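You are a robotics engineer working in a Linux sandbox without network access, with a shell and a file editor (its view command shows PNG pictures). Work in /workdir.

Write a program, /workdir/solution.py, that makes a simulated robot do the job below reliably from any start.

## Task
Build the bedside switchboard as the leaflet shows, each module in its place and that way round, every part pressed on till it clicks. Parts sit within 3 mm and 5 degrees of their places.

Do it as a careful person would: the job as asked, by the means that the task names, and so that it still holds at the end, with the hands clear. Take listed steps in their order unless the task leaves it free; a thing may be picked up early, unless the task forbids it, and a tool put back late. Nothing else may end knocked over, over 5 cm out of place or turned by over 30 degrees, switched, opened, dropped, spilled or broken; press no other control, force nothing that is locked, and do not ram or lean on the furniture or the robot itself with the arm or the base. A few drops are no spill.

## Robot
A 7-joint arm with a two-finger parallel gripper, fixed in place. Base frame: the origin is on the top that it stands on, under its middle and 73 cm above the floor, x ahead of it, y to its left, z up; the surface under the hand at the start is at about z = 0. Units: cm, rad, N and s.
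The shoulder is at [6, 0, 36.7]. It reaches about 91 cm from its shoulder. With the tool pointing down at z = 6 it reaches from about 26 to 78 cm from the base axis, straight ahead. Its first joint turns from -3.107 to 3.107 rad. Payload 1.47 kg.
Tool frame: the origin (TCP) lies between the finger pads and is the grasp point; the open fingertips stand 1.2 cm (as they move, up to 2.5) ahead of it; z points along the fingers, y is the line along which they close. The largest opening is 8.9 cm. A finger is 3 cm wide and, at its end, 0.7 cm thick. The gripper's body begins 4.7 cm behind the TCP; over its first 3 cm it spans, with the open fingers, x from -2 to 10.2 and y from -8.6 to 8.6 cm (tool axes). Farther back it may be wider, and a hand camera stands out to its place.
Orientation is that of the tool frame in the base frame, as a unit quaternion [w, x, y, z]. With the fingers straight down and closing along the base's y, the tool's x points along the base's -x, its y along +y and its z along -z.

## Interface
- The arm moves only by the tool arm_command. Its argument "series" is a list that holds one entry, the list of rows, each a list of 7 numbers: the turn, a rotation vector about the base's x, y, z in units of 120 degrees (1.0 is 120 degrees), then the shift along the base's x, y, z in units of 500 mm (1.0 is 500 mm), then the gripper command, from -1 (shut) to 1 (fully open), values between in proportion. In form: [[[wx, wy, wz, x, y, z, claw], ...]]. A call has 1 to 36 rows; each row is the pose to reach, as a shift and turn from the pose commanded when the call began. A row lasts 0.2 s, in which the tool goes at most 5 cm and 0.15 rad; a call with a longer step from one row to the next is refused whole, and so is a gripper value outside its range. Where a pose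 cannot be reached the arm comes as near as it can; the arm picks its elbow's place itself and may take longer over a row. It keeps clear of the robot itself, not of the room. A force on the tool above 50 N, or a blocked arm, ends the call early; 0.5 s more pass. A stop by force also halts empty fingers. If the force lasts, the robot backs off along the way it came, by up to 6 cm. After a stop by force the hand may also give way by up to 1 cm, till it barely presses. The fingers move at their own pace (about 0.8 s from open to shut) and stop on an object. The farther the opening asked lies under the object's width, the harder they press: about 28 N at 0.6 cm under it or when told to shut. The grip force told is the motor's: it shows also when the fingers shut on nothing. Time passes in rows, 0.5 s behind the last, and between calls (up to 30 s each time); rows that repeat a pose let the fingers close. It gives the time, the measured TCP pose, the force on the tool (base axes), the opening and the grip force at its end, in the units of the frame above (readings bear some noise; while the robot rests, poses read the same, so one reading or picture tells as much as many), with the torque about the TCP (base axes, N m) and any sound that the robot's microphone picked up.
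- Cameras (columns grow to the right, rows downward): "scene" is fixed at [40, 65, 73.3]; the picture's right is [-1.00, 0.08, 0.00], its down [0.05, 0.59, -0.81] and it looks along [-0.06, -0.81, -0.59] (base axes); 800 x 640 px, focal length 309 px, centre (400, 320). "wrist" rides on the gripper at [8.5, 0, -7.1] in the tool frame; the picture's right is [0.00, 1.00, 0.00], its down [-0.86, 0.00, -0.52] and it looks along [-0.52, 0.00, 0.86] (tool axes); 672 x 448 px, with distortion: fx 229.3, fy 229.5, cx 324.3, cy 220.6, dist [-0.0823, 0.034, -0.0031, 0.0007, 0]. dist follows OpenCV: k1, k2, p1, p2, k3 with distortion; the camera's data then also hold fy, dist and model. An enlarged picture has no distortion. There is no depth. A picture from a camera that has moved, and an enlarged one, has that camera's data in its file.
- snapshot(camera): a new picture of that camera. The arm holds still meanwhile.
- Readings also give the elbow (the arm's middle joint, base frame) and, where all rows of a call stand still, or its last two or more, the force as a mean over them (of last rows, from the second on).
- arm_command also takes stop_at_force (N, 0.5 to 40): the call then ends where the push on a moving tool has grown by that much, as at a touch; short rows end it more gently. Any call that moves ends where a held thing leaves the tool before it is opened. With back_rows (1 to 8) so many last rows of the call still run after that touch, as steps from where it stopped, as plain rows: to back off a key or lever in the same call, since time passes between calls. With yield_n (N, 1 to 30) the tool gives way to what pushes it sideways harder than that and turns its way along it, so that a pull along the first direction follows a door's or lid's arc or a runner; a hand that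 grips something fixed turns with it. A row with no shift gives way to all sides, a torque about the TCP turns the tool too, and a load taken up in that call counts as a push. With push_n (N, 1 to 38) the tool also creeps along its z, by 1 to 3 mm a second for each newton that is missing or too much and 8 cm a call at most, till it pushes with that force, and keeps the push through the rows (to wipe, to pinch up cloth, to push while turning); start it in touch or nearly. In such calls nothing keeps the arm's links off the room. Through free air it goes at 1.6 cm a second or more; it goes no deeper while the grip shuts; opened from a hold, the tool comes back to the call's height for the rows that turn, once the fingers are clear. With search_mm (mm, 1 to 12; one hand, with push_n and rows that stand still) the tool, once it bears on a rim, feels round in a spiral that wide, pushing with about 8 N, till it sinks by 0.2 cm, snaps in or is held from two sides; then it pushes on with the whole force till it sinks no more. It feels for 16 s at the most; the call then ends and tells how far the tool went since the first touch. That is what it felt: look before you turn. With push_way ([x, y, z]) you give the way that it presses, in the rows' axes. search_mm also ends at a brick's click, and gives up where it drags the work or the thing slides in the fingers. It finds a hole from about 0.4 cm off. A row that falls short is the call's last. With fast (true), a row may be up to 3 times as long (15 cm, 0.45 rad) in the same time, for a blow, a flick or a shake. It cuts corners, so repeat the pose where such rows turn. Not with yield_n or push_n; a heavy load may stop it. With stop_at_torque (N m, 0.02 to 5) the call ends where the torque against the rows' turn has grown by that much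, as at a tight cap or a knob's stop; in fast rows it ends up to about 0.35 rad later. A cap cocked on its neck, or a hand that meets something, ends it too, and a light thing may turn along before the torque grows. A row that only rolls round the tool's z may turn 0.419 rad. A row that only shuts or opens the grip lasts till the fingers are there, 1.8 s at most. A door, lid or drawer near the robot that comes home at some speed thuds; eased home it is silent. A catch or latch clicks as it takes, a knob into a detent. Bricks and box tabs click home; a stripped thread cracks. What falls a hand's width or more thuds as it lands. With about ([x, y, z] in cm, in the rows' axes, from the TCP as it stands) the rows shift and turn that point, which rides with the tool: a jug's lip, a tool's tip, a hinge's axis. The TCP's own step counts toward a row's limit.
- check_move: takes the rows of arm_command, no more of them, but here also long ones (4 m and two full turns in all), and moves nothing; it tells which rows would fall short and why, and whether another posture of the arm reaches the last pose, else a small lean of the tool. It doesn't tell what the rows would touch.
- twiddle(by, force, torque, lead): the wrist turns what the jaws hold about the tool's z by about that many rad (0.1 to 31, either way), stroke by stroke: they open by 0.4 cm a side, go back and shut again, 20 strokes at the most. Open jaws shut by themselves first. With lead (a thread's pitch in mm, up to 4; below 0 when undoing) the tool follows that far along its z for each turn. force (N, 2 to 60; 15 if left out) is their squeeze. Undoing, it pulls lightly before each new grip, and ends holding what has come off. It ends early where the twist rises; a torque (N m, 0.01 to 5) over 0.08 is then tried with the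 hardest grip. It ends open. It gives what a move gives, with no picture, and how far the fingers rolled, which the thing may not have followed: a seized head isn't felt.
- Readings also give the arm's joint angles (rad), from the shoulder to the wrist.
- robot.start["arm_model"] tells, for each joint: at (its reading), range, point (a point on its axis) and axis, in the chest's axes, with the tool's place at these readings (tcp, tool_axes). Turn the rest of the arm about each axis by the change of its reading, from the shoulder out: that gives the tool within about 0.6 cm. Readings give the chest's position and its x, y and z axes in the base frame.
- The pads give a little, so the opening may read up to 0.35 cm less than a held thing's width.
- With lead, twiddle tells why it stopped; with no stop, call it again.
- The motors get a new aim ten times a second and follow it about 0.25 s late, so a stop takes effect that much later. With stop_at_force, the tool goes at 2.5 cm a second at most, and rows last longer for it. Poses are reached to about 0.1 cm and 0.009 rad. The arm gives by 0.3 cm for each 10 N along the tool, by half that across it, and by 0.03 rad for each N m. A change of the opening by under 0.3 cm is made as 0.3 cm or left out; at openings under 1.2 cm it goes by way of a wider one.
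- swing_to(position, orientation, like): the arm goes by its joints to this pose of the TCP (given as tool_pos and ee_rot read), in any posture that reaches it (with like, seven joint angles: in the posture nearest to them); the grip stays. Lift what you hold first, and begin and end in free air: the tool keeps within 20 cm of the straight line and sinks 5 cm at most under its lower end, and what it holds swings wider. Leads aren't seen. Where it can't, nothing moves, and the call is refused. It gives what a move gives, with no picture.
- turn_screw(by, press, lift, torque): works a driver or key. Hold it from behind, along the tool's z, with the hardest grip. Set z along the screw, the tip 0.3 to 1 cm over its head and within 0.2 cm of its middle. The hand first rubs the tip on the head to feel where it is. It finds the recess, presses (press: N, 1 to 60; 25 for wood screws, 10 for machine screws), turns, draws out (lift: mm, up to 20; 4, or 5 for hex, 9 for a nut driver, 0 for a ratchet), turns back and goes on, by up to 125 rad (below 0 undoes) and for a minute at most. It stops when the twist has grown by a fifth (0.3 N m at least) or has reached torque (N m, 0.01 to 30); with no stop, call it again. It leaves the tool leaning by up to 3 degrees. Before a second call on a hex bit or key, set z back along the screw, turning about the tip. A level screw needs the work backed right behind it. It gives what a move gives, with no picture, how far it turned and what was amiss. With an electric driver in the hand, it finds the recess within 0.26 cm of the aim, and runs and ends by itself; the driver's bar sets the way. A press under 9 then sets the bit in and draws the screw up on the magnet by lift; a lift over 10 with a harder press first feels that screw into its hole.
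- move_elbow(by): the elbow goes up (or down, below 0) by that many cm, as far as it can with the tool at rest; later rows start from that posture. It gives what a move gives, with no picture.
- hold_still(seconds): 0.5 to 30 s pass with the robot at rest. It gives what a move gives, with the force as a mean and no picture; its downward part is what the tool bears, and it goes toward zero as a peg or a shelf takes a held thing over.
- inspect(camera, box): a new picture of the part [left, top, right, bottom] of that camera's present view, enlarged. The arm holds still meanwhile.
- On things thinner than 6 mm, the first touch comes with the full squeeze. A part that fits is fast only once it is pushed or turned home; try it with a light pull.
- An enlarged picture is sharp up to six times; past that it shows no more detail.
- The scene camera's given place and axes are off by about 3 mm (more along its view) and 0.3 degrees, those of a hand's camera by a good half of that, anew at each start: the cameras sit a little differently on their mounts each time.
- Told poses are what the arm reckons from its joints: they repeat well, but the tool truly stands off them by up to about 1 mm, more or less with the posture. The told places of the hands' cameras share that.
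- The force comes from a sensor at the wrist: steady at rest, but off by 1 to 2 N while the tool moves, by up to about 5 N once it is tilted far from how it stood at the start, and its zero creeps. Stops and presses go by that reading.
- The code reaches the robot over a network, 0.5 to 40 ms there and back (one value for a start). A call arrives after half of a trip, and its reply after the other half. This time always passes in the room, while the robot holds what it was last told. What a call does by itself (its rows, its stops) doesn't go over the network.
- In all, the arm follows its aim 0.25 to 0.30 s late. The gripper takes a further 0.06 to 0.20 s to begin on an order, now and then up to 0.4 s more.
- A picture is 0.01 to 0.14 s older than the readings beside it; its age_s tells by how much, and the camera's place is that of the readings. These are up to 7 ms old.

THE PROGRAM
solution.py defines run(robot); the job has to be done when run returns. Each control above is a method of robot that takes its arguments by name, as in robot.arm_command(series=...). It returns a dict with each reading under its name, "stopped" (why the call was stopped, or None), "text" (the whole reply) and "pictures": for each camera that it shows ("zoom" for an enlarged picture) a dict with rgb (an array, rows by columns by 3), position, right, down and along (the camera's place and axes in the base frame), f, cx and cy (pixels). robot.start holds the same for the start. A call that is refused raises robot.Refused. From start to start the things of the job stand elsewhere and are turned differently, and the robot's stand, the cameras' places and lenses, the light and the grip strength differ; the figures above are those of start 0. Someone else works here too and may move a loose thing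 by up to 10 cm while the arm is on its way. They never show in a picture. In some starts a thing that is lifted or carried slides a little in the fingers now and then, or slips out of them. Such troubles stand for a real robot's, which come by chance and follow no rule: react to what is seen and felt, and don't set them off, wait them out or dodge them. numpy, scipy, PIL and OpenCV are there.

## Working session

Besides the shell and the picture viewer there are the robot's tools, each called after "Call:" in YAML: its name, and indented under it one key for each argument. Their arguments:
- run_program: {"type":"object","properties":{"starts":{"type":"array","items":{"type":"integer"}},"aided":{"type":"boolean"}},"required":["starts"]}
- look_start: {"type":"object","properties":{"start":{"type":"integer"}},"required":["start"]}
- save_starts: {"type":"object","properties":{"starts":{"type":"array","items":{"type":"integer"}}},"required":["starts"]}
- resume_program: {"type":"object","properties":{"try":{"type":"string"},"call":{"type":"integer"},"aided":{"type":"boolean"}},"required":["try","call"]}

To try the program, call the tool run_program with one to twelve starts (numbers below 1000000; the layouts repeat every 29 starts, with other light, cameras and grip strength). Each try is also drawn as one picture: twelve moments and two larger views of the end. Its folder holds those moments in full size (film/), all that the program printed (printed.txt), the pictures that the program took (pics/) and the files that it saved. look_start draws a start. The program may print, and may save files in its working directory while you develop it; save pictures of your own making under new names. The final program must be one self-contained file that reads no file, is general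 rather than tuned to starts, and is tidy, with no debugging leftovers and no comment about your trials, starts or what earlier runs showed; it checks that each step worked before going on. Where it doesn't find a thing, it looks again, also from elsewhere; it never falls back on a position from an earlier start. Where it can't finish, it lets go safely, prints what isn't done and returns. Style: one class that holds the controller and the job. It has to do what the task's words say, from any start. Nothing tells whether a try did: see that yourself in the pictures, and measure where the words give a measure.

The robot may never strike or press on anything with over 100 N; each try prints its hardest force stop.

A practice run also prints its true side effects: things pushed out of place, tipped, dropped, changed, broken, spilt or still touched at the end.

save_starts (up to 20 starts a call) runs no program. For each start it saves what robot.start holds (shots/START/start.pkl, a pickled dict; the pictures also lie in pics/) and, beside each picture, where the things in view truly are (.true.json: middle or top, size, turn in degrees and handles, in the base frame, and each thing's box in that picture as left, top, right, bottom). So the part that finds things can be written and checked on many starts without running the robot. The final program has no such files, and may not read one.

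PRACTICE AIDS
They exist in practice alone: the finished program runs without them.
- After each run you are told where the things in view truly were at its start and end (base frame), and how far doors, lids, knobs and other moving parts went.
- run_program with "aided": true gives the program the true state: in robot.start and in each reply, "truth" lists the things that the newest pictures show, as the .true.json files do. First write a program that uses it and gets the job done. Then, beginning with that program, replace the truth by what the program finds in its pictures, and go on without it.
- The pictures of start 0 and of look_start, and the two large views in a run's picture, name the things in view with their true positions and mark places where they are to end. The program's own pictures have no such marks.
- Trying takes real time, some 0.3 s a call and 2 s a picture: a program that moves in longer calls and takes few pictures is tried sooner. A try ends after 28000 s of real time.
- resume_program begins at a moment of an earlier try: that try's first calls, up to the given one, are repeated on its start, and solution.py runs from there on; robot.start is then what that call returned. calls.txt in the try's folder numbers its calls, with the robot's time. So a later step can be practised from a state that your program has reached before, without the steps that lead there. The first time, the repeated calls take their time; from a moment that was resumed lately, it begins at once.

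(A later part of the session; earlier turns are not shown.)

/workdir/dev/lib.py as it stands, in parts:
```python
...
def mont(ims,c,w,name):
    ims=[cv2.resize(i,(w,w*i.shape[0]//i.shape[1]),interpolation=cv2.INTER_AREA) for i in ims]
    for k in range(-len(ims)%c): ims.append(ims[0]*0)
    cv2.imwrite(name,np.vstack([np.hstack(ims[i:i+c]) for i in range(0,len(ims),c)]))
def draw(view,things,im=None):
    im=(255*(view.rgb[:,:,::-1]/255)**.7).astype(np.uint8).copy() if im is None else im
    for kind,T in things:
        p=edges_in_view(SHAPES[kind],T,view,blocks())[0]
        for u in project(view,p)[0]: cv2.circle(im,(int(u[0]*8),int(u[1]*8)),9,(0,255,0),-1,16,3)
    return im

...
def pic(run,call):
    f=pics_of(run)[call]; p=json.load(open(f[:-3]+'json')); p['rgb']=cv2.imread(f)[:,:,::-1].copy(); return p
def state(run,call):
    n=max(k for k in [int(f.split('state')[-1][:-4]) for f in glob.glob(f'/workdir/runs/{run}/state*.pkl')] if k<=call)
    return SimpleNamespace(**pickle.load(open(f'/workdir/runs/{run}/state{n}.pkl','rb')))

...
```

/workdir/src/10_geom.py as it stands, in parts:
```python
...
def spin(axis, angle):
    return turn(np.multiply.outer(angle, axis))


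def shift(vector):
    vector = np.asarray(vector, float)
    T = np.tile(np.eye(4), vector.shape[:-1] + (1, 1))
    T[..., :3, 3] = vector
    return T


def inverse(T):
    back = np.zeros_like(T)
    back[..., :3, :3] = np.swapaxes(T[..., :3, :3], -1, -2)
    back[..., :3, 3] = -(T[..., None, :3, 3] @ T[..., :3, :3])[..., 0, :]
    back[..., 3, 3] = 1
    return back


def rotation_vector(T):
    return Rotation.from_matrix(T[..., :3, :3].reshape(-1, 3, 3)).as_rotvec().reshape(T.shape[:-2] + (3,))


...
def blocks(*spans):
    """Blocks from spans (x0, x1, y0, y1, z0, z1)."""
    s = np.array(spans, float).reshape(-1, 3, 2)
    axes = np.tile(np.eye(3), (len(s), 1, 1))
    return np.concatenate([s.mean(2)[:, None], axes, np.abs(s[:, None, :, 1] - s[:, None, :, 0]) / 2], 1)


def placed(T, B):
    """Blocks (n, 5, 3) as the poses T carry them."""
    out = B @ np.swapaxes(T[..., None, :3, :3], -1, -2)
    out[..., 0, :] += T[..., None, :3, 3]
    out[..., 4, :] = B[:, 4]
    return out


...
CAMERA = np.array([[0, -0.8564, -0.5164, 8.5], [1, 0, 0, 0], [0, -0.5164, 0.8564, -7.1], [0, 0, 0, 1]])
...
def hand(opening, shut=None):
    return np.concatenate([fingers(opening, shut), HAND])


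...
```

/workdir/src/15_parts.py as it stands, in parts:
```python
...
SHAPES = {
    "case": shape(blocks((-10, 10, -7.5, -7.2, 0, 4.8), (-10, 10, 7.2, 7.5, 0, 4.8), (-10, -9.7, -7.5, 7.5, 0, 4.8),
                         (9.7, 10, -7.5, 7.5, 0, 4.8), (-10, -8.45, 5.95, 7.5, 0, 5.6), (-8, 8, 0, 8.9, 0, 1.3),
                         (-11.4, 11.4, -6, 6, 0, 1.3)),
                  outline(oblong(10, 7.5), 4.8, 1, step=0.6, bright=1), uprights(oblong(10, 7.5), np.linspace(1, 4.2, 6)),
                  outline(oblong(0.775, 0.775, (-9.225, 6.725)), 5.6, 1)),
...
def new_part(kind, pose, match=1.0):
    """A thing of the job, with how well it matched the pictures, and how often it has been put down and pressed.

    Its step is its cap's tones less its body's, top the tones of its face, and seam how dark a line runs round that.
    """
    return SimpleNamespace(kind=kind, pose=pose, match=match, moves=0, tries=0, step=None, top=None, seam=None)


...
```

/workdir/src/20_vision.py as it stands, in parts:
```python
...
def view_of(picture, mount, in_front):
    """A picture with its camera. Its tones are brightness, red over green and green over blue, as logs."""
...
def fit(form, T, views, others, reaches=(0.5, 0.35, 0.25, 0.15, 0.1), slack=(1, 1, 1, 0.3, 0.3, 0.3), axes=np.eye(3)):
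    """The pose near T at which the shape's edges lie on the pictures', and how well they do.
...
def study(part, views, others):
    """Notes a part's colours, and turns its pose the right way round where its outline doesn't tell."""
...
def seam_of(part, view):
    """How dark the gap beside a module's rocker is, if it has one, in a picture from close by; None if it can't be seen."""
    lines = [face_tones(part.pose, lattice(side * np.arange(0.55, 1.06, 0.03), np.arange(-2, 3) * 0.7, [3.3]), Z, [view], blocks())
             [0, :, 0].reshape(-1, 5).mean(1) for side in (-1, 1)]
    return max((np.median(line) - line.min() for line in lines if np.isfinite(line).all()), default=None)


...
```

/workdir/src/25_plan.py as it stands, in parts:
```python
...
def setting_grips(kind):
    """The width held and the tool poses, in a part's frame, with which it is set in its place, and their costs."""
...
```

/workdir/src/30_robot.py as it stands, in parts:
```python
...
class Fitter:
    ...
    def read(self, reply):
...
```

View /workdir/runs/023_start15/film.png

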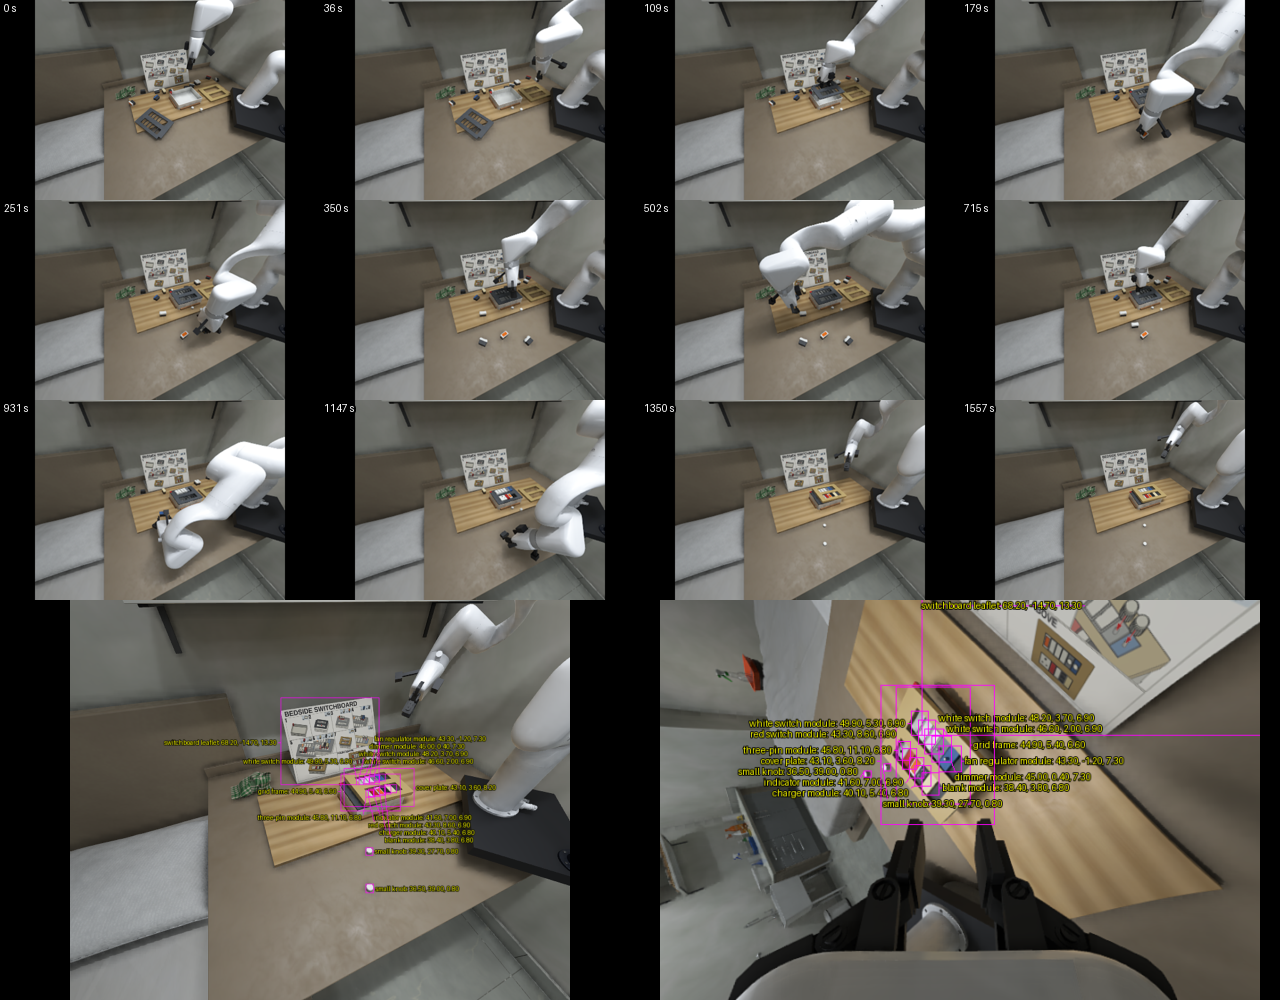

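```bash
cd /workdir/dev; cat > t15.py <<'EOF'
from lib import *
run='023_start15'; ims=[]
for call in (114,208,422,474):
    S=state(run,call); p=pic(run,call); tool=view_of(p,np.eye(4),blocks()).told@inverse(CAMERA); v=view_of(p,S.mount,placed(tool,hand(4.48)[:-2])); v.rgb=p['rgb']
    w,G,_=setting_grips('indicator')
    T,m=max([fit(SHAPES['indicator'],tool@inverse(g),[v],blocks(),(0.6,0.45,0.3,0.2,0.15,0.1),(0.1,0.05,0.3,0.002,0.01,0.002),tool[:3,:3]) for g in G],key=lambda f:f[1])
    part=new_part('indicator',T); study(part,[v],blocks()); print(call,m,part.step,part.top-S.white,seam_of(part,v),S.white)
    ims.append(cv2.resize(draw(v,[('indicator',T)]),(600,480)))
mont(ims,4,480,'/tmp/a.jpg')
EOF
rm -f /tmp/*.jpg; python3 t15.py; sed -n 541,586p ../runs/023_start15/log.txt | cut -c1-200; grep -n "step 12" ../runs/023_start15/log.txt | head -3
```

```text
114 0.792414370406858 [1.18 0.03 0.05] [-1.57  0.61  0.6 ] 0.7598249912261958 [ 5.52 -0.03 -0.  ]
208 0.647501765139247 [1.14 0.03 0.05] [-1.08 -0.    0.04] 1.2531037807464598 [ 5.52 -0.03 -0.  ]
422 0.5884029047610746 [0.92 0.03 0.05] [-1.04 -0.    0.03] 1.1121159076690676 [ 5.52 -0.03 -0.  ]
474 0.6905194647084969 [0.92 0.02 0.05] [-1.7   0.65  0.79] 0.09357109069824254 [ 5.52 -0.03 -0.  ]
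422 photo check_hold<set_in [258, 215, 390, 317]
   hold indicator [-0.09 -0.08 -0.06] [-0.  0. -0.] err [ 13.57 -28.02  10.62] tilt 0/0 yaw -135/-30.0
423 658.3 set_in<do_step {'stop_at_force': 4} [-5.13  3.38 12.05] w 4.52 F [0.5 0.7 0.8]   STOP stopped in row 8: the force on the tool changed by as much as was asked; the commanded pose now lies on 
424 677.9 push<set_in<do_step {'push_n': 8, 'search_mm': 4} [-5.29  3.4   9.92] w 4.52 F [-6.9 -0.6 11.9]   
425 679.6 push<set_in<do_step {'push_n': 25, 'yield_n': 2} [-5.28  3.41  9.9 ] w 4.52 F [-3.3 -0.4 25.2]   
426 681.4 push<set_in<do_step {'push_n': 34, 'yield_n': 2} [-5.3   3.42  9.71] w 4.56 F [-3.4 -0.2 33.1]   
427 682.1 do_step  [-5.29  3.42  9.73] w 4.56 F [9.8 1.9 8.9]   
428 683.7 let_go<do_step  [-5.3   3.41  9.73] w 5.41 F [ 0.4 -0.4 -0.1]   
429 684.6 do_step  [-4.58  2.79 11.88] w 5.41 F [ 0.4 -0.3 -0.2]   
430 686.0 grip<press_home<do_step  [-4.6   2.82 11.9 ] w 0.0 F [ 0.4 -0.4 -0.2]   
431 686.8 <genexpr><travel<hover  [-5.27  3.44 14.08] w 0.0 F [-0.1 -0.3 -0.3]   
432 689.4 press_home<do_step {'stop_at_force': 5} [-5.16  3.45 11.23] w 0.0 F [ 0.1 -0.5  0.8]   STOP stopped in row 7: the force on the tool changed by as much as was asked; the commanded pose now li
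433 691.5 push<press_home<do_step {'push_n': 36, 'yield_n': 2} [-5.28  3.54 11.17] w 0.0 F [-2.3 -1.3 34.5]   
434 692.4 press_home<do_step  [-4.43  2.88 13.05] w 0.0 F [ 0.3 -0.5 -0.3]   
435 693.2 <genexpr><travel<hover  [-5.25  1.93 14.1 ] w 0.0 F [0.2 0.  0. ]   
436 695.8 press_home<do_step {'stop_at_force': 5} [-5.27  1.95 11.25] w 0.0 F [ 0.3 -0.2  0.5]   STOP stopped in row 7: the force on the tool changed by as much as was asked; the commanded pose now li
437 697.9 push<press_home<do_step {'push_n': 36, 'yield_n': 2} [-5.35  2.03 11.17] w 0.0 F [-3.4 -0.6 35.6]   
438 698.9 press_home<do_step  [-4.53  1.4  13.12] w 0.0 F [ 0.9 -0.7 -0.3]   
439 699.8 <genexpr><travel<hover  [-5.22  4.96 14.  ] w 0.0 F [ 0.2 -0.3 -0.3]   
440 702.0 press_home<do_step {'stop_at_force': 5} [-5.27  4.91 11.25] w 0.0 F [ 0.5 -0.3  1.7]   
441 704.1 push<press_home<do_step {'push_n': 36, 'yield_n': 2} [-5.27  4.92 11.16] w 0.0 F [-3.  -0.8 35. ]   
442 705.1 press_home<do_step  [-4.55  4.3  13.02] w 0.0 F [ 0.  -0.3  0.1]   
443 705.9 <genexpr><travel<hover  [-5.28  3.4  14.07] w 0.0 F [ 0.3 -0.3 -0.2]   
444 708.5 press_home<do_step {'stop_at_force': 5} [-5.24  3.44 11.24] w 0.0 F [ 0.2 -0.4  0.7]   STOP stopped in row 7: the force on the tool changed by as much as was asked; the commanded pose now li
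445 710.7 push<press_home<do_step {'push_n': 36, 'yield_n': 2} [-5.21  3.44 11.16] w 0.0 F [-2.6 -1.1 34.8]   
446 711.6 press_home<do_step  [-4.44  2.82 13.11] w 0.0 F [ 0.5 -0.2  0.4]   
!!  the indicator won't click home
== step 1 indicator call 446 cpu 105
447 712.4 <genexpr><travel<hover  [-5.25  3.45 14.07] w 0.0 F [ 0.6 -0.1  0. ]   
448 715.0 press_home<do_step {'stop_at_force': 5} [-5.23  3.41 11.25] w 0.0 F [ 0.2 -0.3  0.8]   STOP stopped in row 7: the force on the tool changed by as much as was asked; the commanded pose now li
449 717.1 push<press_home<do_step {'push_n': 36, 'yield_n': 2} [-5.24  3.44 11.17] w 0.0 F [-1.9 -1.4 34.9]   
450 718.1 press_home<do_step  [-4.41  2.81 13.11] w 0.0 F [ 1.  -0.2  0.2]   
451 718.9 <genexpr><travel<hover  [-5.24  1.87 14.04] w 0.0 F [ 0.3 -0.4  0.1]   
452 721.4 press_home<do_step {'stop_at_force': 5} [-5.24  2.02 11.25] w 0.0 F [-0.1 -0.7  1.2]   STOP stopped in row 7: the force on the tool changed by as much as was asked; the commanded pose now li
453 723.6 push<press_home<do_step {'push_n': 36, 'yield_n': 2} [-5.26  2.06 11.15] w 0.0 F [-3.  -0.8 35.6]   
454 724.5 press_home<do_step  [-4.54  1.56 13.18] w 0.0 F [ 1.  -0.3  0.1]   
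455 725.4 <genexpr><travel<hover  [-5.21  4.92 14.08] w 0.0 F [ 0.6 -0.3 -0.2]   
456 727.9 press_home<do_step {'stop_at_force': 5} [-5.22  4.88 11.25] w 0.0 F [ 0.3 -0.4  0.5]   STOP stopped in row 7: the force on the tool changed by as much as was asked; the commanded pose now li
457 730.1 push<press_home<do_step {'push_n': 36, 'yield_n': 2} [-5.21  4.9  11.16] w 0.0 F [-4.7 -1.6 36.8]   
458 731.0 press_home<do_step  [-4.46  4.3  13.01] w 0.0 F [ 0.7 -0.2 -0.1]   
459 731.8 <genexpr><travel<hover  [-5.23  3.38 14.12] w 0.0 F [ 0.5 -0.3 -0.4]   
460 734.3 press_home<do_step {'stop_at_force': 5} [-5.2   3.49 11.23] w 0.0 F [ 0.5 -0.3  0.3]   STOP stopped in row 7: the force on the tool changed by as much as was asked; the commanded pose now li
461 736.4 push<press_home<do_step {'push_n': 36, 'yield_n': 2} [-5.27  3.54 11.14] w 0.0 F [-3.1 -1.8 35.7]   
462 737.3 press_home<do_step  [-5.2   3.52 11.24] w 0.0 F [ 0.4 -0.6  0.5]   STOP stopped in row 2: the force on the tool passed its limit at 50 N (the readings are from after the stop); the c
== step 2 switch call 462 cpu 105
463 739.0 grip<view_from_above<check_work  [-5.28  3.49 11.19] w 8.87 F [ 0.3 -0.3  0. ]   
954:== step 12 cover call 775 cpu 115
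1006:== step 12 cover call 822 cpu 116
1031:== step 12 cover call 843 cpu 120
```

View /tmp/a.jpg

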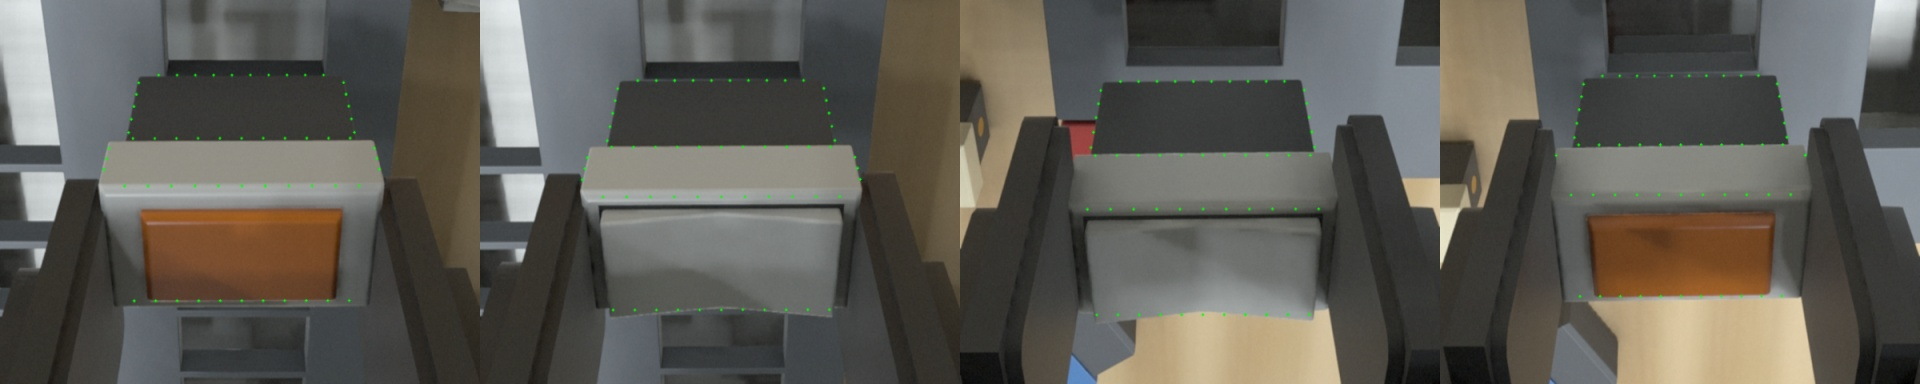

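```bash
cd /workdir; sed -n 619,625p runs/023_start15/log.txt | cut -c1-150; grep -n "^42[3-9]\|^46[12]" runs/023_start15/calls.txt | cut -c1-400; sed -n 954,1040p runs/023_start15/log.txt | cut -c1-200
```

```text
489 776.7 set_in<do_step {'stop_at_force': 4} [-2.81  3.37 12.14] w 4.52 F [ 0.6 -0.2  0.6]   STOP stopped in row 8: the force on the tool changed by 
490 780.8 push<set_in<do_step {'push_n': 8, 'search_mm': 4} [-2.97  3.46 10.6 ] w 4.49 F [1.4 0.  0.9]   STOP stopped in row 3: it sank and bears agai
491 782.6 push<set_in<do_step {'push_n': 25, 'yield_n': 2} [-3.    3.49  9.91] w 4.49 F [-2.9 -0.4 22.3]  HEARD snap 
492 783.3 do_step  [-2.99  3.48  9.92] w 4.49 F [4.9 0.4 5.9]   
493 786.0 let_go<do_step  [-3.01  3.59  9.93] w 5.27 F [ 0.8 -0.2  0. ]   
494 786.9 do_step  [-2.66  3.3  12.5 ] w 5.27 F [ 0.7 -0.2 -0.1]   
== step 3 switch call 494 cpu 106
423:423 658.3 s arm_command
424:424 677.9 s arm_command
425:425 679.6 s arm_command
426:426 681.4 s arm_command
427:427 682.1 s arm_command
428:428 683.7 s arm_command
429:429 684.6 s arm_command
461:461 736.4 s arm_command
462:462 737.3 s arm_command
== step 12 cover call 775 cpu 115
776 1217.9 grip<view_from_above<check_work  [ 6.56 -3.88 12.67] w 8.87 F [ 0.6 -0.3  0.1]   
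777 1219.0 <genexpr><travel<view_from_above  [-0.02 -0.05 21.01] w 8.87 F [ 0.7 -0.3  0.2]   
778 photo view_from_above<check_work [209, 49, 437, 270]
779 1223.3 <genexpr><travel<view_from_above  [ 0.03 -0.02 20.95] w 8.87 F [ 0.6 -0.3  0.2] dq 0.16  
780 photo view_from_above<check_work [210, 49, 438, 270]
   seat [-0.    0.06 -0.  ] -0.0005 err [ 0.48 -0.5   0.05] tilt 0/0 yaw -135/-135.0
781 1224.8 grip<pick<do_step  [ 0.03 -0.02 20.95] w 3.71 F [ 0.8 -0.2  0.3]   
782 1226.2 <genexpr><travel<pick  [24.78 -2.66  9.75] w 3.71 F [0.7 0.  0. ]   
783 photo pick<do_step [138, 0, 509, 374]
   confirm cover [26.81 -2.51  2.44] up 1.00 m 0.90 moved [0.24 0.08 0.  ] True err [ 0.15 -0.01 -0.06] tilt 0/0 yaw -135/-135.0
784 1228.8 approach<pick<do_step {'stop_at_force': 6} [26.02 -2.47  4.95] w 3.71 F [ 0.6 -0.2  0.3]   
785 1230.5 pick<do_step  [26.02 -2.48  4.96] w 2.31 F [0.8 1.  3.1]   
786 1231.8 withdraw<pick<do_step  [26.07 -2.51  9.37] w 2.35 F [ 0.2  0.8 -5.7]   
787 1234.0 <genexpr><travel<hover  [ 7.17  3.02 19.64] w 2.41 F [ 0.3 -0.1 -0.9] dq 0.22  
788 1235.2 <genexpr><travel<hover  [-0.79 -0.06 14.98] w 2.41 F [ 1.   0.3 -0.6]   
789 photo check_hold<set_in [92, 0, 555, 378]
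   hold cover [-0.28 -0.05 -0.02] [ 0.  0. -0.] err [ 0.34  0.32 -0.01] tilt 0/5 yaw -135/-134.0
790 1237.6 set_in<do_step {'stop_at_force': 4} [-0.49 -0.24 11.59] w 2.41 F [0.5 0.  0.3]   STOP stopped in row 7: the force on the tool changed by as much as was asked; the commanded pose now lies on
791 1238.3 do_step  [-0.48 -0.24 11.59] w 2.41 F [-0.6  2.2  0.4]   
792 1240.1 let_go<do_step  [-0.47 -0.19 11.61] w 3.2 F [ 1.  -0.2  0.3]   
793 1241.0 do_step  [-0.61 -0.19 14.67] w 3.2 F [ 1.  -0.4  0.5]   
794 1242.2 grip<press_home<do_step  [-0.58 -0.21 14.63] w 0.0 F [ 0.9 -0.1  0.3]   
795 1243.3 <genexpr><travel<hover  [ 0.04 -0.19 13.7 ] w 0.0 F [ 0.7 -0.3 -0.4]   
796 1245.1 press_home<do_step {'stop_at_force': 5} [-0.07 -0.11 11.82] w 0.0 F [ 1.2 -0.2  0.8]   STOP stopped in row 5: the force on the tool changed by as much as was asked; the commanded pose now l
797 1247.2 push<press_home<do_step {'push_n': 36, 'yield_n': 2} [-0.16  0.02 11.67] w 0.0 F [-3.5 -2.1 35.5]   
798 1248.2 press_home<do_step  [ 0.58 -0.57 13.78] w 0.0 F [ 0.8 -0.1  0. ]   
799 1249.2 <genexpr><travel<hover  [-6.4  -0.05 19.82] w 0.0 F [ 0.5  0.3 -0.1]   
800 1250.2 <genexpr><travel<hover  [-8.64 -0.13 13.69] w 0.0 F [ 0.5 -0.1 -0.1]   
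801 1251.8 press_home<do_step {'stop_at_force': 5} [-8.74 -0.09 12.19] w 0.0 F [ 0.3 -0.2  1.9]   STOP stopped in row 4: the force on the tool changed by as much as was asked; the commanded pose now l
802 1253.9 push<press_home<do_step {'push_n': 36, 'yield_n': 2} [-9.29  0.13 11.72] w 0.0 F [-1.2  1.4 34.4]   
803 1254.9 press_home<do_step  [-8.43 -0.32 13.69] w 0.0 F [ 0.4 -0.6  0.3]   
804 1255.9 <genexpr><travel<hover  [-4.2   0.56 20.07] w 0.0 F [ 0.5 -0.1  0.3]   
805 1257.1 <genexpr><travel<hover  [ 8.6  -0.18 13.78] w 0.0 F [ 0.6 -0.2 -0.1] dq 0.11  
806 1258.8 press_home<do_step {'stop_at_force': 5} [ 8.58 -0.17 11.89] w 0.0 F [ 0.5 -0.2  0.7]   STOP stopped in row 4: the force on the tool changed by as much as was asked; the commanded pose now l
807 1260.9 push<press_home<do_step {'push_n': 36, 'yield_n': 2} [ 8.84 -0.15 11.7 ] w 0.0 F [-3.1  0.  34.3]   
808 1261.9 press_home<do_step  [ 9.37 -0.73 14.14] w 0.0 F [ 0.6  0.1 -0.3]   
809 1263.0 <genexpr><travel<hover  [ 2.21 -4.99 19.91] w 0.0 F [ 0.7 -0.2  0. ]   
810 1264.0 <genexpr><travel<hover  [-0.04 -6.96 13.67] w 0.0 F [ 0.5 -0.2  0.2]   
811 1266.0 press_home<do_step {'stop_at_force': 5} [-0.08 -6.87 11.6 ] w 0.0 F [ 0.3 -0.5  0.8]   STOP stopped in row 6: the force on the tool changed by as much as was asked; the commanded pose now l
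812 1268.3 push<press_home<do_step {'push_n': 36, 'yield_n': 2} [-0.02 -6.96 11.46] w 0.0 F [-2.9 -1.9 35.9]   
813 1269.2 press_home<do_step  [ 0.77 -7.41 13.8 ] w 0.0 F [ 0.6 -0.4  0.2]   
814 1271.1 <genexpr><travel<hover  [-0.5   2.93 19.87] w 0.0 F [0.5 0.1 0.2]   
815 1272.2 <genexpr><travel<hover  [-0.03  6.6  13.67] w 0.0 F [ 0.6 -0.3  0.2]   
816 1274.0 press_home<do_step {'stop_at_force': 5} [ 0.    6.65 11.88] w 0.0 F [ 0.3 -0.1  1.2]   STOP stopped in row 5: the force on the tool changed by as much as was asked; the commanded pose now l
817 1276.1 push<press_home<do_step {'push_n': 36, 'yield_n': 2} [-0.19  7.72 11.21] w 0.0 F [ 2.3 -3.6 32.6]   
818 1277.0 press_home<do_step  [ 0.51  6.74 13.23] w 0.0 F [ 1.  -0.2  0.1]   
819 1278.8 <genexpr><travel<hover  [-0.05 -0.12 13.7 ] w 0.0 F [ 0.4 -0.4  0. ]   
820 1280.5 press_home<do_step {'stop_at_force': 5} [-0.01 -0.06 11.9 ] w 0.0 F [ 0.7 -0.2  0.5]   STOP stopped in row 4: the force on the tool changed by as much as was asked; the commanded pose now l
821 1282.6 push<press_home<do_step {'push_n': 36, 'yield_n': 2} [ 0.02 -0.   11.79] w 0.0 F [-3.7 -1.9 35.2]   
822 1283.5 press_home<do_step  [ 0.77 -0.64 13.87] w 0.0 F [ 0.5 -0.3  0. ]   
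!!  the cover won't click home
== step 12 cover call 822 cpu 116
823 1286.8 grip<pick<rearrange  [ 0.75 -0.6  13.89] w 3.26 F [ 0.8 -0.3  0.1]   
824 1288.3 <genexpr><travel<pick  [ -0.26 -14.08  16.27] w 3.26 F [ 0.7 -0.3 -0.5]   
825 1289.6 <genexpr><travel<pick  [ -0.07 -11.85   9.59] w 3.26 F [ 0.6 -0.3  0.1]   
826 photo pick<rearrange [266, 176, 381, 289]
   confirm knob [ -0.01 -10.32   2.45] up 1.00 m 0.84 moved [0.02 0.12 0.  ] True err [ 0.07  0.09 -0.05] tilt 0/0 yaw 70/25.0
827 1292.4 approach<pick<rearrange {'stop_at_force': 6} [  0.02 -10.41   5.04] w 3.26 F [ 0.  -0.3  3.9]   
828 1294.1 pick<rearrange<<genexpr>  [ -0.06 -10.4    5.07] w 1.84 F [2.  0.8 2.4]   
829 1295.4 withdraw<pick<rearrange  [ -0.08 -11.97  10.45] w 1.84 F [ 0.6 -0.4 -0.4]   
830 1296.8 <genexpr><travel<put  [-13.16 -21.13   7.92] w 1.84 F [ 0.7 -0.5  0.1]   
831 1300.2 put<rearrange<<genexpr> {'stop_at_force': 3} [-12.16 -19.98   3.38] w 1.84 F [ 0.5 -0.2  0.6]   STOP stopped in row 11: the force on the tool changed by as much as was asked; the commanded 
832 1301.4 let_go<put<rearrange  [-12.16 -20.     3.37] w 3.03 F [ 0.6 -0.1  0.2]   
833 1302.7 withdraw<put<rearrange  [-13.24 -21.19   8.18] w 3.03 F [ 0.8 -0.3 -0.1]   
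834 1305.5 grip<pick<rearrange  [-13.25 -21.18   8.15] w 3.33 F [ 0.7 -0.4  0. ]   
835 1307.0 <genexpr><travel<pick  [  4.38 -14.79   9.79] w 3.33 F [ 0.4 -0.1 -0.2]   
836 photo pick<rearrange [266, 174, 380, 288]
   confirm knob [  4.94 -13.96   2.45] up 1.00 m 0.77 moved [-0.02  0.13  0.  ] True err [-0.    0.05 -0.05] tilt 0/0 yaw 132/-122.0
837 1309.6 approach<pick<rearrange {'stop_at_force': 6} [  5.01 -13.85   4.78] w 3.33 F [ 0.8 -0.3  0. ]   
838 1310.8 pick<rearrange<<genexpr>  [  5.01 -13.85   4.78] w 1.87 F [ 0.7 -0.2  0.2]   
839 1312.1 withdraw<pick<rearrange  [  5.01 -13.84   9.29] w 1.87 F [ 0.6  0.2 -0.5]   
840 1313.9 <genexpr><travel<put  [-18.84 -30.78   7.97] w 1.87 F [ 0.3 -0.6  0. ]   
841 1317.6 put<rearrange<<genexpr> {'stop_at_force': 3} [-17.93 -29.95   3.08] w 1.87 F [ 0.6 -0.4  0.5]   STOP stopped in row 12: the force on the tool changed by as much as was asked; the commanded 
842 1318.6 let_go<put<rearrange  [-17.93 -29.95   3.08] w 3.09 F [ 0.6 -0.2 -0.1]   
843 1319.9 withdraw<put<rearrange  [-18.76 -30.85   8.06] w 3.09 F [1.  0.1 0. ]   
!!  the cover can't be reached
== step 12 cover call 843 cpu 120
844 1321.7 <genexpr><travel<look  [-6.92  1.5  36.22] w 3.09 F [-0.1 -0.3  0.1]   
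845 photo views_of<search [187, 12, 463, 299]
846 1324.0 <genexpr><travel<look  [-20.13  -5.41  30.02] w 3.09 F [ 0.6 -0.1  0.1]   
847 photo views_of<search [174, 0, 419, 289]
848 1328.8 <genexpr><travel<look  [  3.64 -16.94  32.38] w 3.09 F [ 0.6 -0.3 -0.2]   
849 photo views_of<search [200, 0, 464, 269]
850 1331.5 <genexpr><travel<look  [16.99 13.04 29.65] w 3.09 F [ 0.6 -0.4  0.8]   
851 photo views_of<search [233, 0, 540, 312]
   confirm knob [-12.06 -19.86   0.75] up 1.00 m 0.67 moved [ 0.07 -0.08  0.  ] True err [ 0.13  0.06 -0.05] tilt 0/0 yaw 108/-15.0
```

```bash
cd /workdir; for r in runs/02[123]_*; do echo "$r: $(awk '/== step 12/{f=1} /== step 13/{f=0} f' $r/log.txt | grep "withdraw<pick\|hold cover\|set_in<do_step\|push<press" | grep -v photo | head -5 | sed -e 's/STOP.*//; s/{[^}]*}//; s/^[0-9]* [0-9.]* //; s/<do_step//; s/  */ /g' | tr '\n' '|' | cut -c1-420)"; done
```

```text
runs/021_start11: withdraw<pick [27.02 -2.51 9.55] w 2.32 F [-0.7 -0.4 -1. ] |hover<set_in [15.24 2.26 18.45] w 3.76 F [-0.6 -0.6 -0.1] |withdraw<pick [14.6 3.89 13.51] w 2.32 F [-0.9 -0.5 -1.2] | hold cover [-0. 0.08 -0.03] [-0. 0. 0.] err [-0.01 0.03 0.03] tilt 0/0 yaw -90/-90.0|set_in [ 0.02 0.03 11.27] w 2.32 F [-0.6 -0.4 0.9] |
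runs/021_start2: withdraw<pick [26.91 -2.51 9.54] w 2.32 F [-0.1 -0.7 -0.8] |hover<set_in [11.22 2.39 18.35] w 3.88 F [-0.4 -0.7 0. ] |withdraw<pick [12.48 3.39 13.7 ] w 1.48 F [ 0.1 -0.7 -0.2] |withdraw<pick [12.49 3.52 13.74] w 2.37 F [ 0.1 -0.7 -1.4] | hold cover [-0.05 0.09 -0.03] [-0. -0. -0.] err [-0.03 0.06 -0.04] tilt 0/0 yaw -90/-90.0|
runs/021_start3: withdraw<pick [27.01 -2.57 9.66] w 2.32 F [ 0.2 -0.4 -0.8] |hover<set_in [11.17 2.19 18.24] w 3.88 F [-0.2 0.2 0.3] |withdraw<pick [12.33 3.12 13.87] w 2.36 F [-0.3 0.8 -0.4] | hold cover [-0.04 0.07 -0. ] [ 0. 0. -0.] err [ 0.06 0.04 -0.01] tilt 0/0 yaw -90/-90.0|set_in [-0.05 -0.14 11.27] w 2.32 F [-0.9 -0.1 1.2] |
runs/021_start9: withdraw<pick [27.02 -2.57 9.5 ] w 2.35 F [-0.3 -0.3 -1.3] |hover<set_in [ 7.85 1.45 17.71] w 3.89 F [ 0.2 0. -0.3] |withdraw<pick [10.39 1.08 15.12] w 2.35 F [-0.2 -0.3 -1.5] | hold cover [0.01 0.05 0.14] [-0. 0.01 0. ] err [-0.03 0.02 0.04] tilt 1/2 yaw -45/-45.0|set_in [ 0.05 0.01 11.22] w 2.35 F [-1.3 -0.6 0.2] |
runs/022_start0: 
runs/022_start1: withdraw<pick [27.05 -2.48 9.58] w 2.32 F [ 0.2 0.3 -0.5] | hold cover [-0. -0.01 -0.09] [ 0. 0. -0.] err [ 0.02 0.03 -0.03] tilt 0/0 yaw -135/-135.0|set_in [-0.04 0.21 11.27] w 2.32 F [-0.4 0. 0.7] |push<press_home [-0.07 0.19 10.76] w 0.0 F [-4.8 -0.9 36.9] HEARD snap |
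runs/022_start10: withdraw<pick [27.04 -2.54 9.46] w 2.31 F [-0.1 -0.1 -0.7] | hold cover [0.09 0.06 0.36] [-0. 0. 0.] err [ 0.06 0. -0.04] tilt 0/0 yaw -135/-135.0|set_in [-0.1 0.06 11.28] w 2.31 F [-0.8 -0.3 1.1] |push<press_home [-0.13 0.12 10.77] w 0.0 F [-3.9 0.3 36.2] HEARD snap |
runs/022_start12: withdraw<pick [26.92 -2.48 9.52] w 2.31 F [-0.7 -0.5 -1.1] | hold cover [ 0.07 -0.09 0.06] [ 0. 0. -0.] err [-0.01 0.02 -0.05] tilt 0/0 yaw -135/-135.0|set_in [ 0.07 0.07 11.22] w 2.31 F [-0.9 -0.7 0.3] |push<press_home [-0.05 0.05 10.71] w 0.0 F [-5.2 -0.8 37.2] HEARD snap |
runs/022_start2: withdraw<pick [27.01 -2.47 9.57] w 2.37 F [ 0.1 0. -0.7] | hold cover [-0.01 -0.07 -0.07] [ 0. 0. -0.] err [-0.06 -0.03 -0.09] tilt 0/0 yaw -90/-90.0|set_in [ 0.02 0.1 11.25] w 2.37 F [-0.4 -0.3 1. ] |push<press_home [ 0. 0.11 10.74] w 0.0 F [-2.2 -2.2 35. ] HEARD snap |
runs/022_start38: withdraw<pick [27.09 -2.55 9.66] w 2.32 F [ 0.4 -0.3 -1.5] | hold cover [-0.01 0.02 0.03] [-0. 0. 0.] err [-0.04 -0.03 -0.03] tilt 0/0 yaw -46/-45.0|set_in [ 0.16 0.07 11.29] w 2.32 F [ 0.2 -0.1 0.2] |push<press_home [ 0.02 0.08 10.79] w 0.0 F [-1.7 0. 35.1] HEARD snap |
runs/022_start5: withdraw<pick [26.97 -2.67 9.54] w 2.32 F [ 0. 0.7 -1. ] | hold cover [-0. 0.13 -0.08] [ 0. -0. -0.] err [ 0.12 0.1 -0.03] tilt 0/0 yaw -180/-180.0|set_in [-0.12 -0. 11.27] w 2.32 F [0. 1. 0.] |push<press_home [-0.17 0.09 10.75] w 0.0 F [-3.6 3.8 37.3] HEARD snap |
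runs/022_start6: 
runs/023_start13: withdraw<pick [26.93 -2.34 9.58] w 2.3 F [-0.4 1.4 -0.4] | hold cover [0.02 0.07 0.02] [-0. 0. 0.] err [ 0.02 0.03 -0.03] tilt 0/0 yaw -90/-90.0|set_in [ 0.01 -0.01 11.24] w 2.3 F [-0.8 1.5 1.6] |push<press_home [ 0.02 -0.03 10.71] w 0.0 F [-2.3 3. 36.2] HEARD snap |
runs/023_start14: withdraw<pick [26.25 -2.58 9.41] w 2.37 F [ 0. 1.2 -5.8] | hold cover [-0.2 0.03 -0.06] [0. 0. 0.] err [ 0.01 0.04 -0.09] tilt 0/4 yaw -135/-134.0|set_in [-0.54 -0.06 11.52] w 2.37 F [-0.8 0.8 -0.8] |push<press_home [ 0.09 -0.02 11.37] w 0.0 F [-4.3 -0.5 34.8] |push<press_home [-8.75 0.06 10.73] w 0.0 F [-1.5 0.7 31.6] |
runs/023_start15: withdraw<pick [26.07 -2.51 9.37] w 2.35 F [ 0.2 0.8 -5.7] | hold cover [-0.28 -0.05 -0.02] [ 0. 0. -0.] err [ 0.34 0.32 -0.01] tilt 0/5 yaw -135/-134.0|set_in [-0.49 -0.24 11.59] w 2.41 F [0.5 0. 0.3] |push<press_home [-0.16 0.02 11.67] w 0.0 F [-3.5 -2.1 35.5] |push<press_home [-9.29 0.13 11.72] w 0.0 F [-1.2 1.4 34.4] |
runs/023_start16: withdraw<pick [26.89 -2.54 9.41] w 2.33 F [ 0.1 0. -0.7] | hold cover [-0.08 -0.04 0.01] [ 0. -0. -0.] err [ 0.03 -0.04 -0.11] tilt 0/0 yaw -180/-180.0|set_in [ 0.07 -0. 11.25] w 2.33 F [-0.2 0.3 1. ] |push<press_home [-0.03 0.01 10.72] w 0.0 F [-2.2 4. 37.4] HEARD snap |
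runs/023_start17: withdraw<pick [26.86 -2.54 9.55] w 2.37 F [-0.1 0.1 -1. ] | hold cover [-0.05 -0. 0. ] [-0. 0. 0.] err [ 0.01 -0.06 -0.06] tilt 0/0 yaw -90/-90.0|set_in [-0.05 -0.01 11.25] w 2.32 F [-0.2 0.4 0.5] |push<press_home [-0. -0.02 10.74] w 0.0 F [-3. 2.4 38. ] HEARD snap |
runs/023_start18: withdraw<pick [26.88 -2.51 9.59] w 2.35 F [ 0. -0.2 -1.1] | hold cover [ 0.04 -0.04 0.11] [ 0. -0. -0.] err [-0.07 0.05 -0.17] tilt 0/0 yaw -135/-134.0|set_in [-0.08 -0.03 11.23] w 2.33 F [-0.4 -0.4 0.3] |push<press_home [-0.04 -0.02 10.73] w 0.0 F [-3.1 0.8 35.7] HEARD snap |
runs/023_start19: withdraw<pick [26.9 -2.59 9.52] w 2.3 F [ 0.9 -0.1 -1.3] | hold cover [-0.02 0.07 0.02] [ 0. 0. -0.] err [-0.05 0.02 -0.12] tilt 0/0 yaw -90/-90.0|set_in [ 0.12 0.03 11.22] w 2.3 F [ 0.5 -0.3 0.2] |push<press_home [-0.05 -0.01 10.74] w 0.0 F [-0.9 -0.6 34.1] HEARD snap |
runs/023_start6: withdraw<pick [26.77 -2.49 9.6 ] w 2.32 F [-0.3 -0.5 -0.7] | hold cover [-0.01 -0.09 0.11] [ 0. -0. -0.] err [ 0.12 0.11 -0.18] tilt 0/1 yaw -135/-135.0|set_in [ 0.14 -0.1 11.21] w 2.32 F [-1. -0.3 0.9] |push<press_home [ 0.12 -0.05 11.37] w 0.0 F [-5.2 -0.3 36.2] |push<press_home [-8.66 0.02 10.74] w 0.0 F [-1.2 -0.7 31.2] |
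runs/023_start9: withdraw<pick [27.04 -2.6 9.37] w 2.32 F [-0.1 -0.2 -1.6] | hold cover [-0.07 0.02 -0.01] [-0. 0. 0.] err [ 0.02 -0.02 -0.08] tilt 0/0 yaw -45/-45.0|set_in [ 0.25 0.05 11.24] w 2.32 F [-0.3 0.3 0.4] |push<press_home [ 0.13 0.05 10.7 ] w 0.0 F [-4.2 -1.3 37.7] HEARD snap |
```

```bash
cd /workdir/dev; cat > t15b.py <<'EOF'
from lib import *
ims=[]
for run in ('023_start15','023_start14','023_start6','023_start18','023_start16'):
    L=open(f'/workdir/runs/{run}/log.txt').read().split('\n'); i=[k for k,l in enumerate(L) if l.startswith('   hold cover')][0]; call=int(L[i-1].split()[0])
    S=state(run,call); p=pic(run,call); tool=view_of(p,np.eye(4),blocks()).told@inverse(CAMERA); v=view_of(p,S.mount,placed(tool,hand(2.4)[:-2])); v.rgb=p['rgb']
    w,G,_=setting_grips('cover'); form=SHAPES['cover']
    T0=max([tool@inverse(g) for g in G],key=lambda T:T[2,2]); print(run,L[i])
    for tilt in (0,-.1,.1):
      for slack in ((0.1, 0.05, 0.3, 0.002, 0.01, 0.002), (0.4, 0.05, 0.4, 0.002, 0.2, 0.002),(0.4, 0.1, 0.4, 0.03, 0.2, 0.02)):
        T=tool@shift(2*Z)@spin(Y,tilt)@shift(-2*Z)@inverse(tool)@T0
        T,m=fit(form,T,[v],blocks(),(0.6,0.45,0.3,0.2,0.15,0.1),slack,tool[:3,:3]); d=inverse(tool)@T@inverse(T0)@tool
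        print('  ',tilt,slack[3:5],round(m,2),(inverse(tool)@T-inverse(tool)@T0)[:3,3],np.degrees(rotation_vector(d)))
    ims.append(cv2.resize(draw(v,[('cover',T)]),(600,480)))
mont(ims[:3],3,620,'/tmp/a.jpg')
EOF
rm -f /tmp/*.jpg; python3 t15b.py
```

```text
023_start15    hold cover [-0.28 -0.05 -0.02] [ 0.  0. -0.] err [ 0.34  0.32 -0.01] tilt 0/5 yaw -135/-134.0
   0 (0.002, 0.01) 0.39 [-0.2  -0.03 -0.06] [ 0.03  0.34 -0.03]
   0 (0.002, 0.2) 0.39 [-0.21 -0.03 -0.05] [ 0.02  0.68 -0.02]
   0 (0.03, 0.2) 0.87 [-0.02 -0.08  0.02] [ 3.62 -3.34  0.21]
   -0.1 (0.002, 0.01) 0.47 [-0.3  -0.01  0.31] [ 0.02 -5.49 -0.01]
   -0.1 (0.002, 0.2) 0.5 [-0.31  0.    0.37] [ 0.03 -5.02 -0.04]
   -0.1 (0.03, 0.2) 0.75 [-0.24 -0.08 -0.07] [ 3.52 -3.42  0.13]
   0.1 (0.002, 0.01) 0.31 [-0.08 -0.   -0.02] [ 0.    5.9  -0.02]
   0.1 (0.002, 0.2) 0.32 [-0.14 -0.    0.01] [ 0.01  5.05 -0.04]
   0.1 (0.03, 0.2) 0.39 [-0.15 -0.02  0.07] [ 1.71  1.69 -0.73]
023_start14    hold cover [-0.2   0.03 -0.06] [0. 0. 0.] err [ 0.01  0.04 -0.09] tilt 0/4 yaw -135/-134.0
   0 (0.002, 0.01) 0.46 [-0.19  0.01 -0.04] [0.02 0.28 0.02]
   0 (0.002, 0.2) 0.46 [-0.2   0.01 -0.02] [0.02 0.59 0.01]
   0 (0.03, 0.2) 0.89 [-0.01 -0.02  0.06] [ 2.95 -2.48  0.35]
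   -0.1 (0.002, 0.01) 0.38 [-0.24 -0.01  0.09] [-0.   -5.42  0.01]
   -0.1 (0.002, 0.2) 0.42 [-0.26 -0.01  0.16] [ 0.01 -4.2   0.  ]
   -0.1 (0.03, 0.2) 0.77 [-0.22 -0.02 -0.02] [ 2.88 -2.57  0.29]
   0.1 (0.002, 0.01) 0.34 [-0.09  0.04  0.  ] [0.   5.91 0.01]
   0.1 (0.002, 0.2) 0.34 [-0.1   0.04  0.02] [0.   6.04 0.01]
   0.1 (0.03, 0.2) 0.37 [-0.14  0.03  0.01] [ 2.38  2.   -0.32]
023_start6    hold cover [-0.01 -0.09  0.11] [ 0. -0. -0.] err [ 0.12  0.11 -0.18] tilt 0/1 yaw -135/-135.0
   0 (0.002, 0.01) 0.88 [-0.09 -0.04  0.07] [ 0.12 -0.06 -0.  ]
   0 (0.002, 0.2) 0.88 [-0.09 -0.04  0.07] [ 0.12 -0.06 -0.01]
   0 (0.03, 0.2) 0.92 [-0.09 -0.01  0.07] [ 0.63 -0.04  0.01]
   -0.1 (0.002, 0.01) 0.68 [-0.07 -0.    0.06] [-0.03 -2.2   0.04]
   -0.1 (0.002, 0.2) 0.88 [-0.1  -0.04  0.07] [ 0.12 -0.07 -0.01]
   -0.1 (0.03, 0.2) 0.92 [-0.09 -0.01  0.07] [ 0.63 -0.04  0.01]
   0.1 (0.002, 0.01) 0.42 [ 0.17  0.   -0.03] [-0.01  4.74  0.01]
   0.1 (0.002, 0.2) 0.8 [-0.09 -0.02  0.07] [0.08 0.39 0.04]
   0.1 (0.03, 0.2) 0.91 [-0.09 -0.01  0.07] [0.63 0.   0.  ]
023_start18    hold cover [ 0.04 -0.04  0.11] [ 0. -0. -0.] err [-0.07  0.05 -0.17] tilt 0/0 yaw -135/-134.0
   0 (0.002, 0.01) 0.91 [ 0.11  0.01 -0.01] [-0.01  0.    0.07]
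   0 (0.002, 0.2) 0.91 [ 0.12  0.01 -0.01] [-0.   -0.01  0.07]
   0 (0.03, 0.2) 0.92 [ 0.12  0.   -0.01] [ 0.02 -0.02  0.16]
   -0.1 (0.002, 0.01) 0.37 [-0.17  0.    0.05] [-0.  -5.5  0. ]
   -0.1 (0.002, 0.2) 0.91 [ 0.12  0.01 -0.01] [-0.   -0.    0.06]
   -0.1 (0.03, 0.2) 0.92 [ 0.12  0.   -0.01] [ 0.03 -0.02  0.16]
   0.1 (0.002, 0.01) 0.46 [ 0.11  0.   -0.07] [0.   4.85 0.06]
   0.1 (0.002, 0.2) 0.91 [ 0.12  0.01 -0.01] [-0.01  0.02  0.07]
   0.1 (0.03, 0.2) 0.92 [ 0.12  0.   -0.01] [0.01 0.   0.16]
023_start16    hold cover [-0.08 -0.04  0.01] [ 0. -0. -0.] err [ 0.03 -0.04 -0.11] tilt 0/0 yaw -180/-180.0
   0 (0.002, 0.01) 0.88 [-0.01  0.04 -0.12] [-0.02 -0.17 -0.05]
   0 (0.002, 0.2) 0.88 [-0.01  0.04 -0.12] [-0.02 -0.18 -0.05]
   0 (0.03, 0.2) 0.88 [-0.01  0.04 -0.12] [-0.07 -0.17 -0.13]
   -0.1 (0.002, 0.01) 0.42 [-0.24  0.03 -0.05] [ 0.01 -4.84 -0.01]
   -0.1 (0.002, 0.2) 0.77 [-0.05  0.04 -0.11] [-0.03 -0.33 -0.02]
   -0.1 (0.03, 0.2) 0.77 [-0.05  0.04 -0.11] [-0.17 -0.31 -0.08]
   0.1 (0.002, 0.01) 0.43 [ 0.17  0.02 -0.03] [-0.    4.21  0.05]
   0.1 (0.002, 0.2) 0.87 [-0.01  0.03 -0.1 ] [-0.01 -0.01 -0.03]
   0.1 (0.03, 0.2) 0.86 [-0.01  0.04 -0.1 ] [-0.03 -0.01 -0.09]
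```

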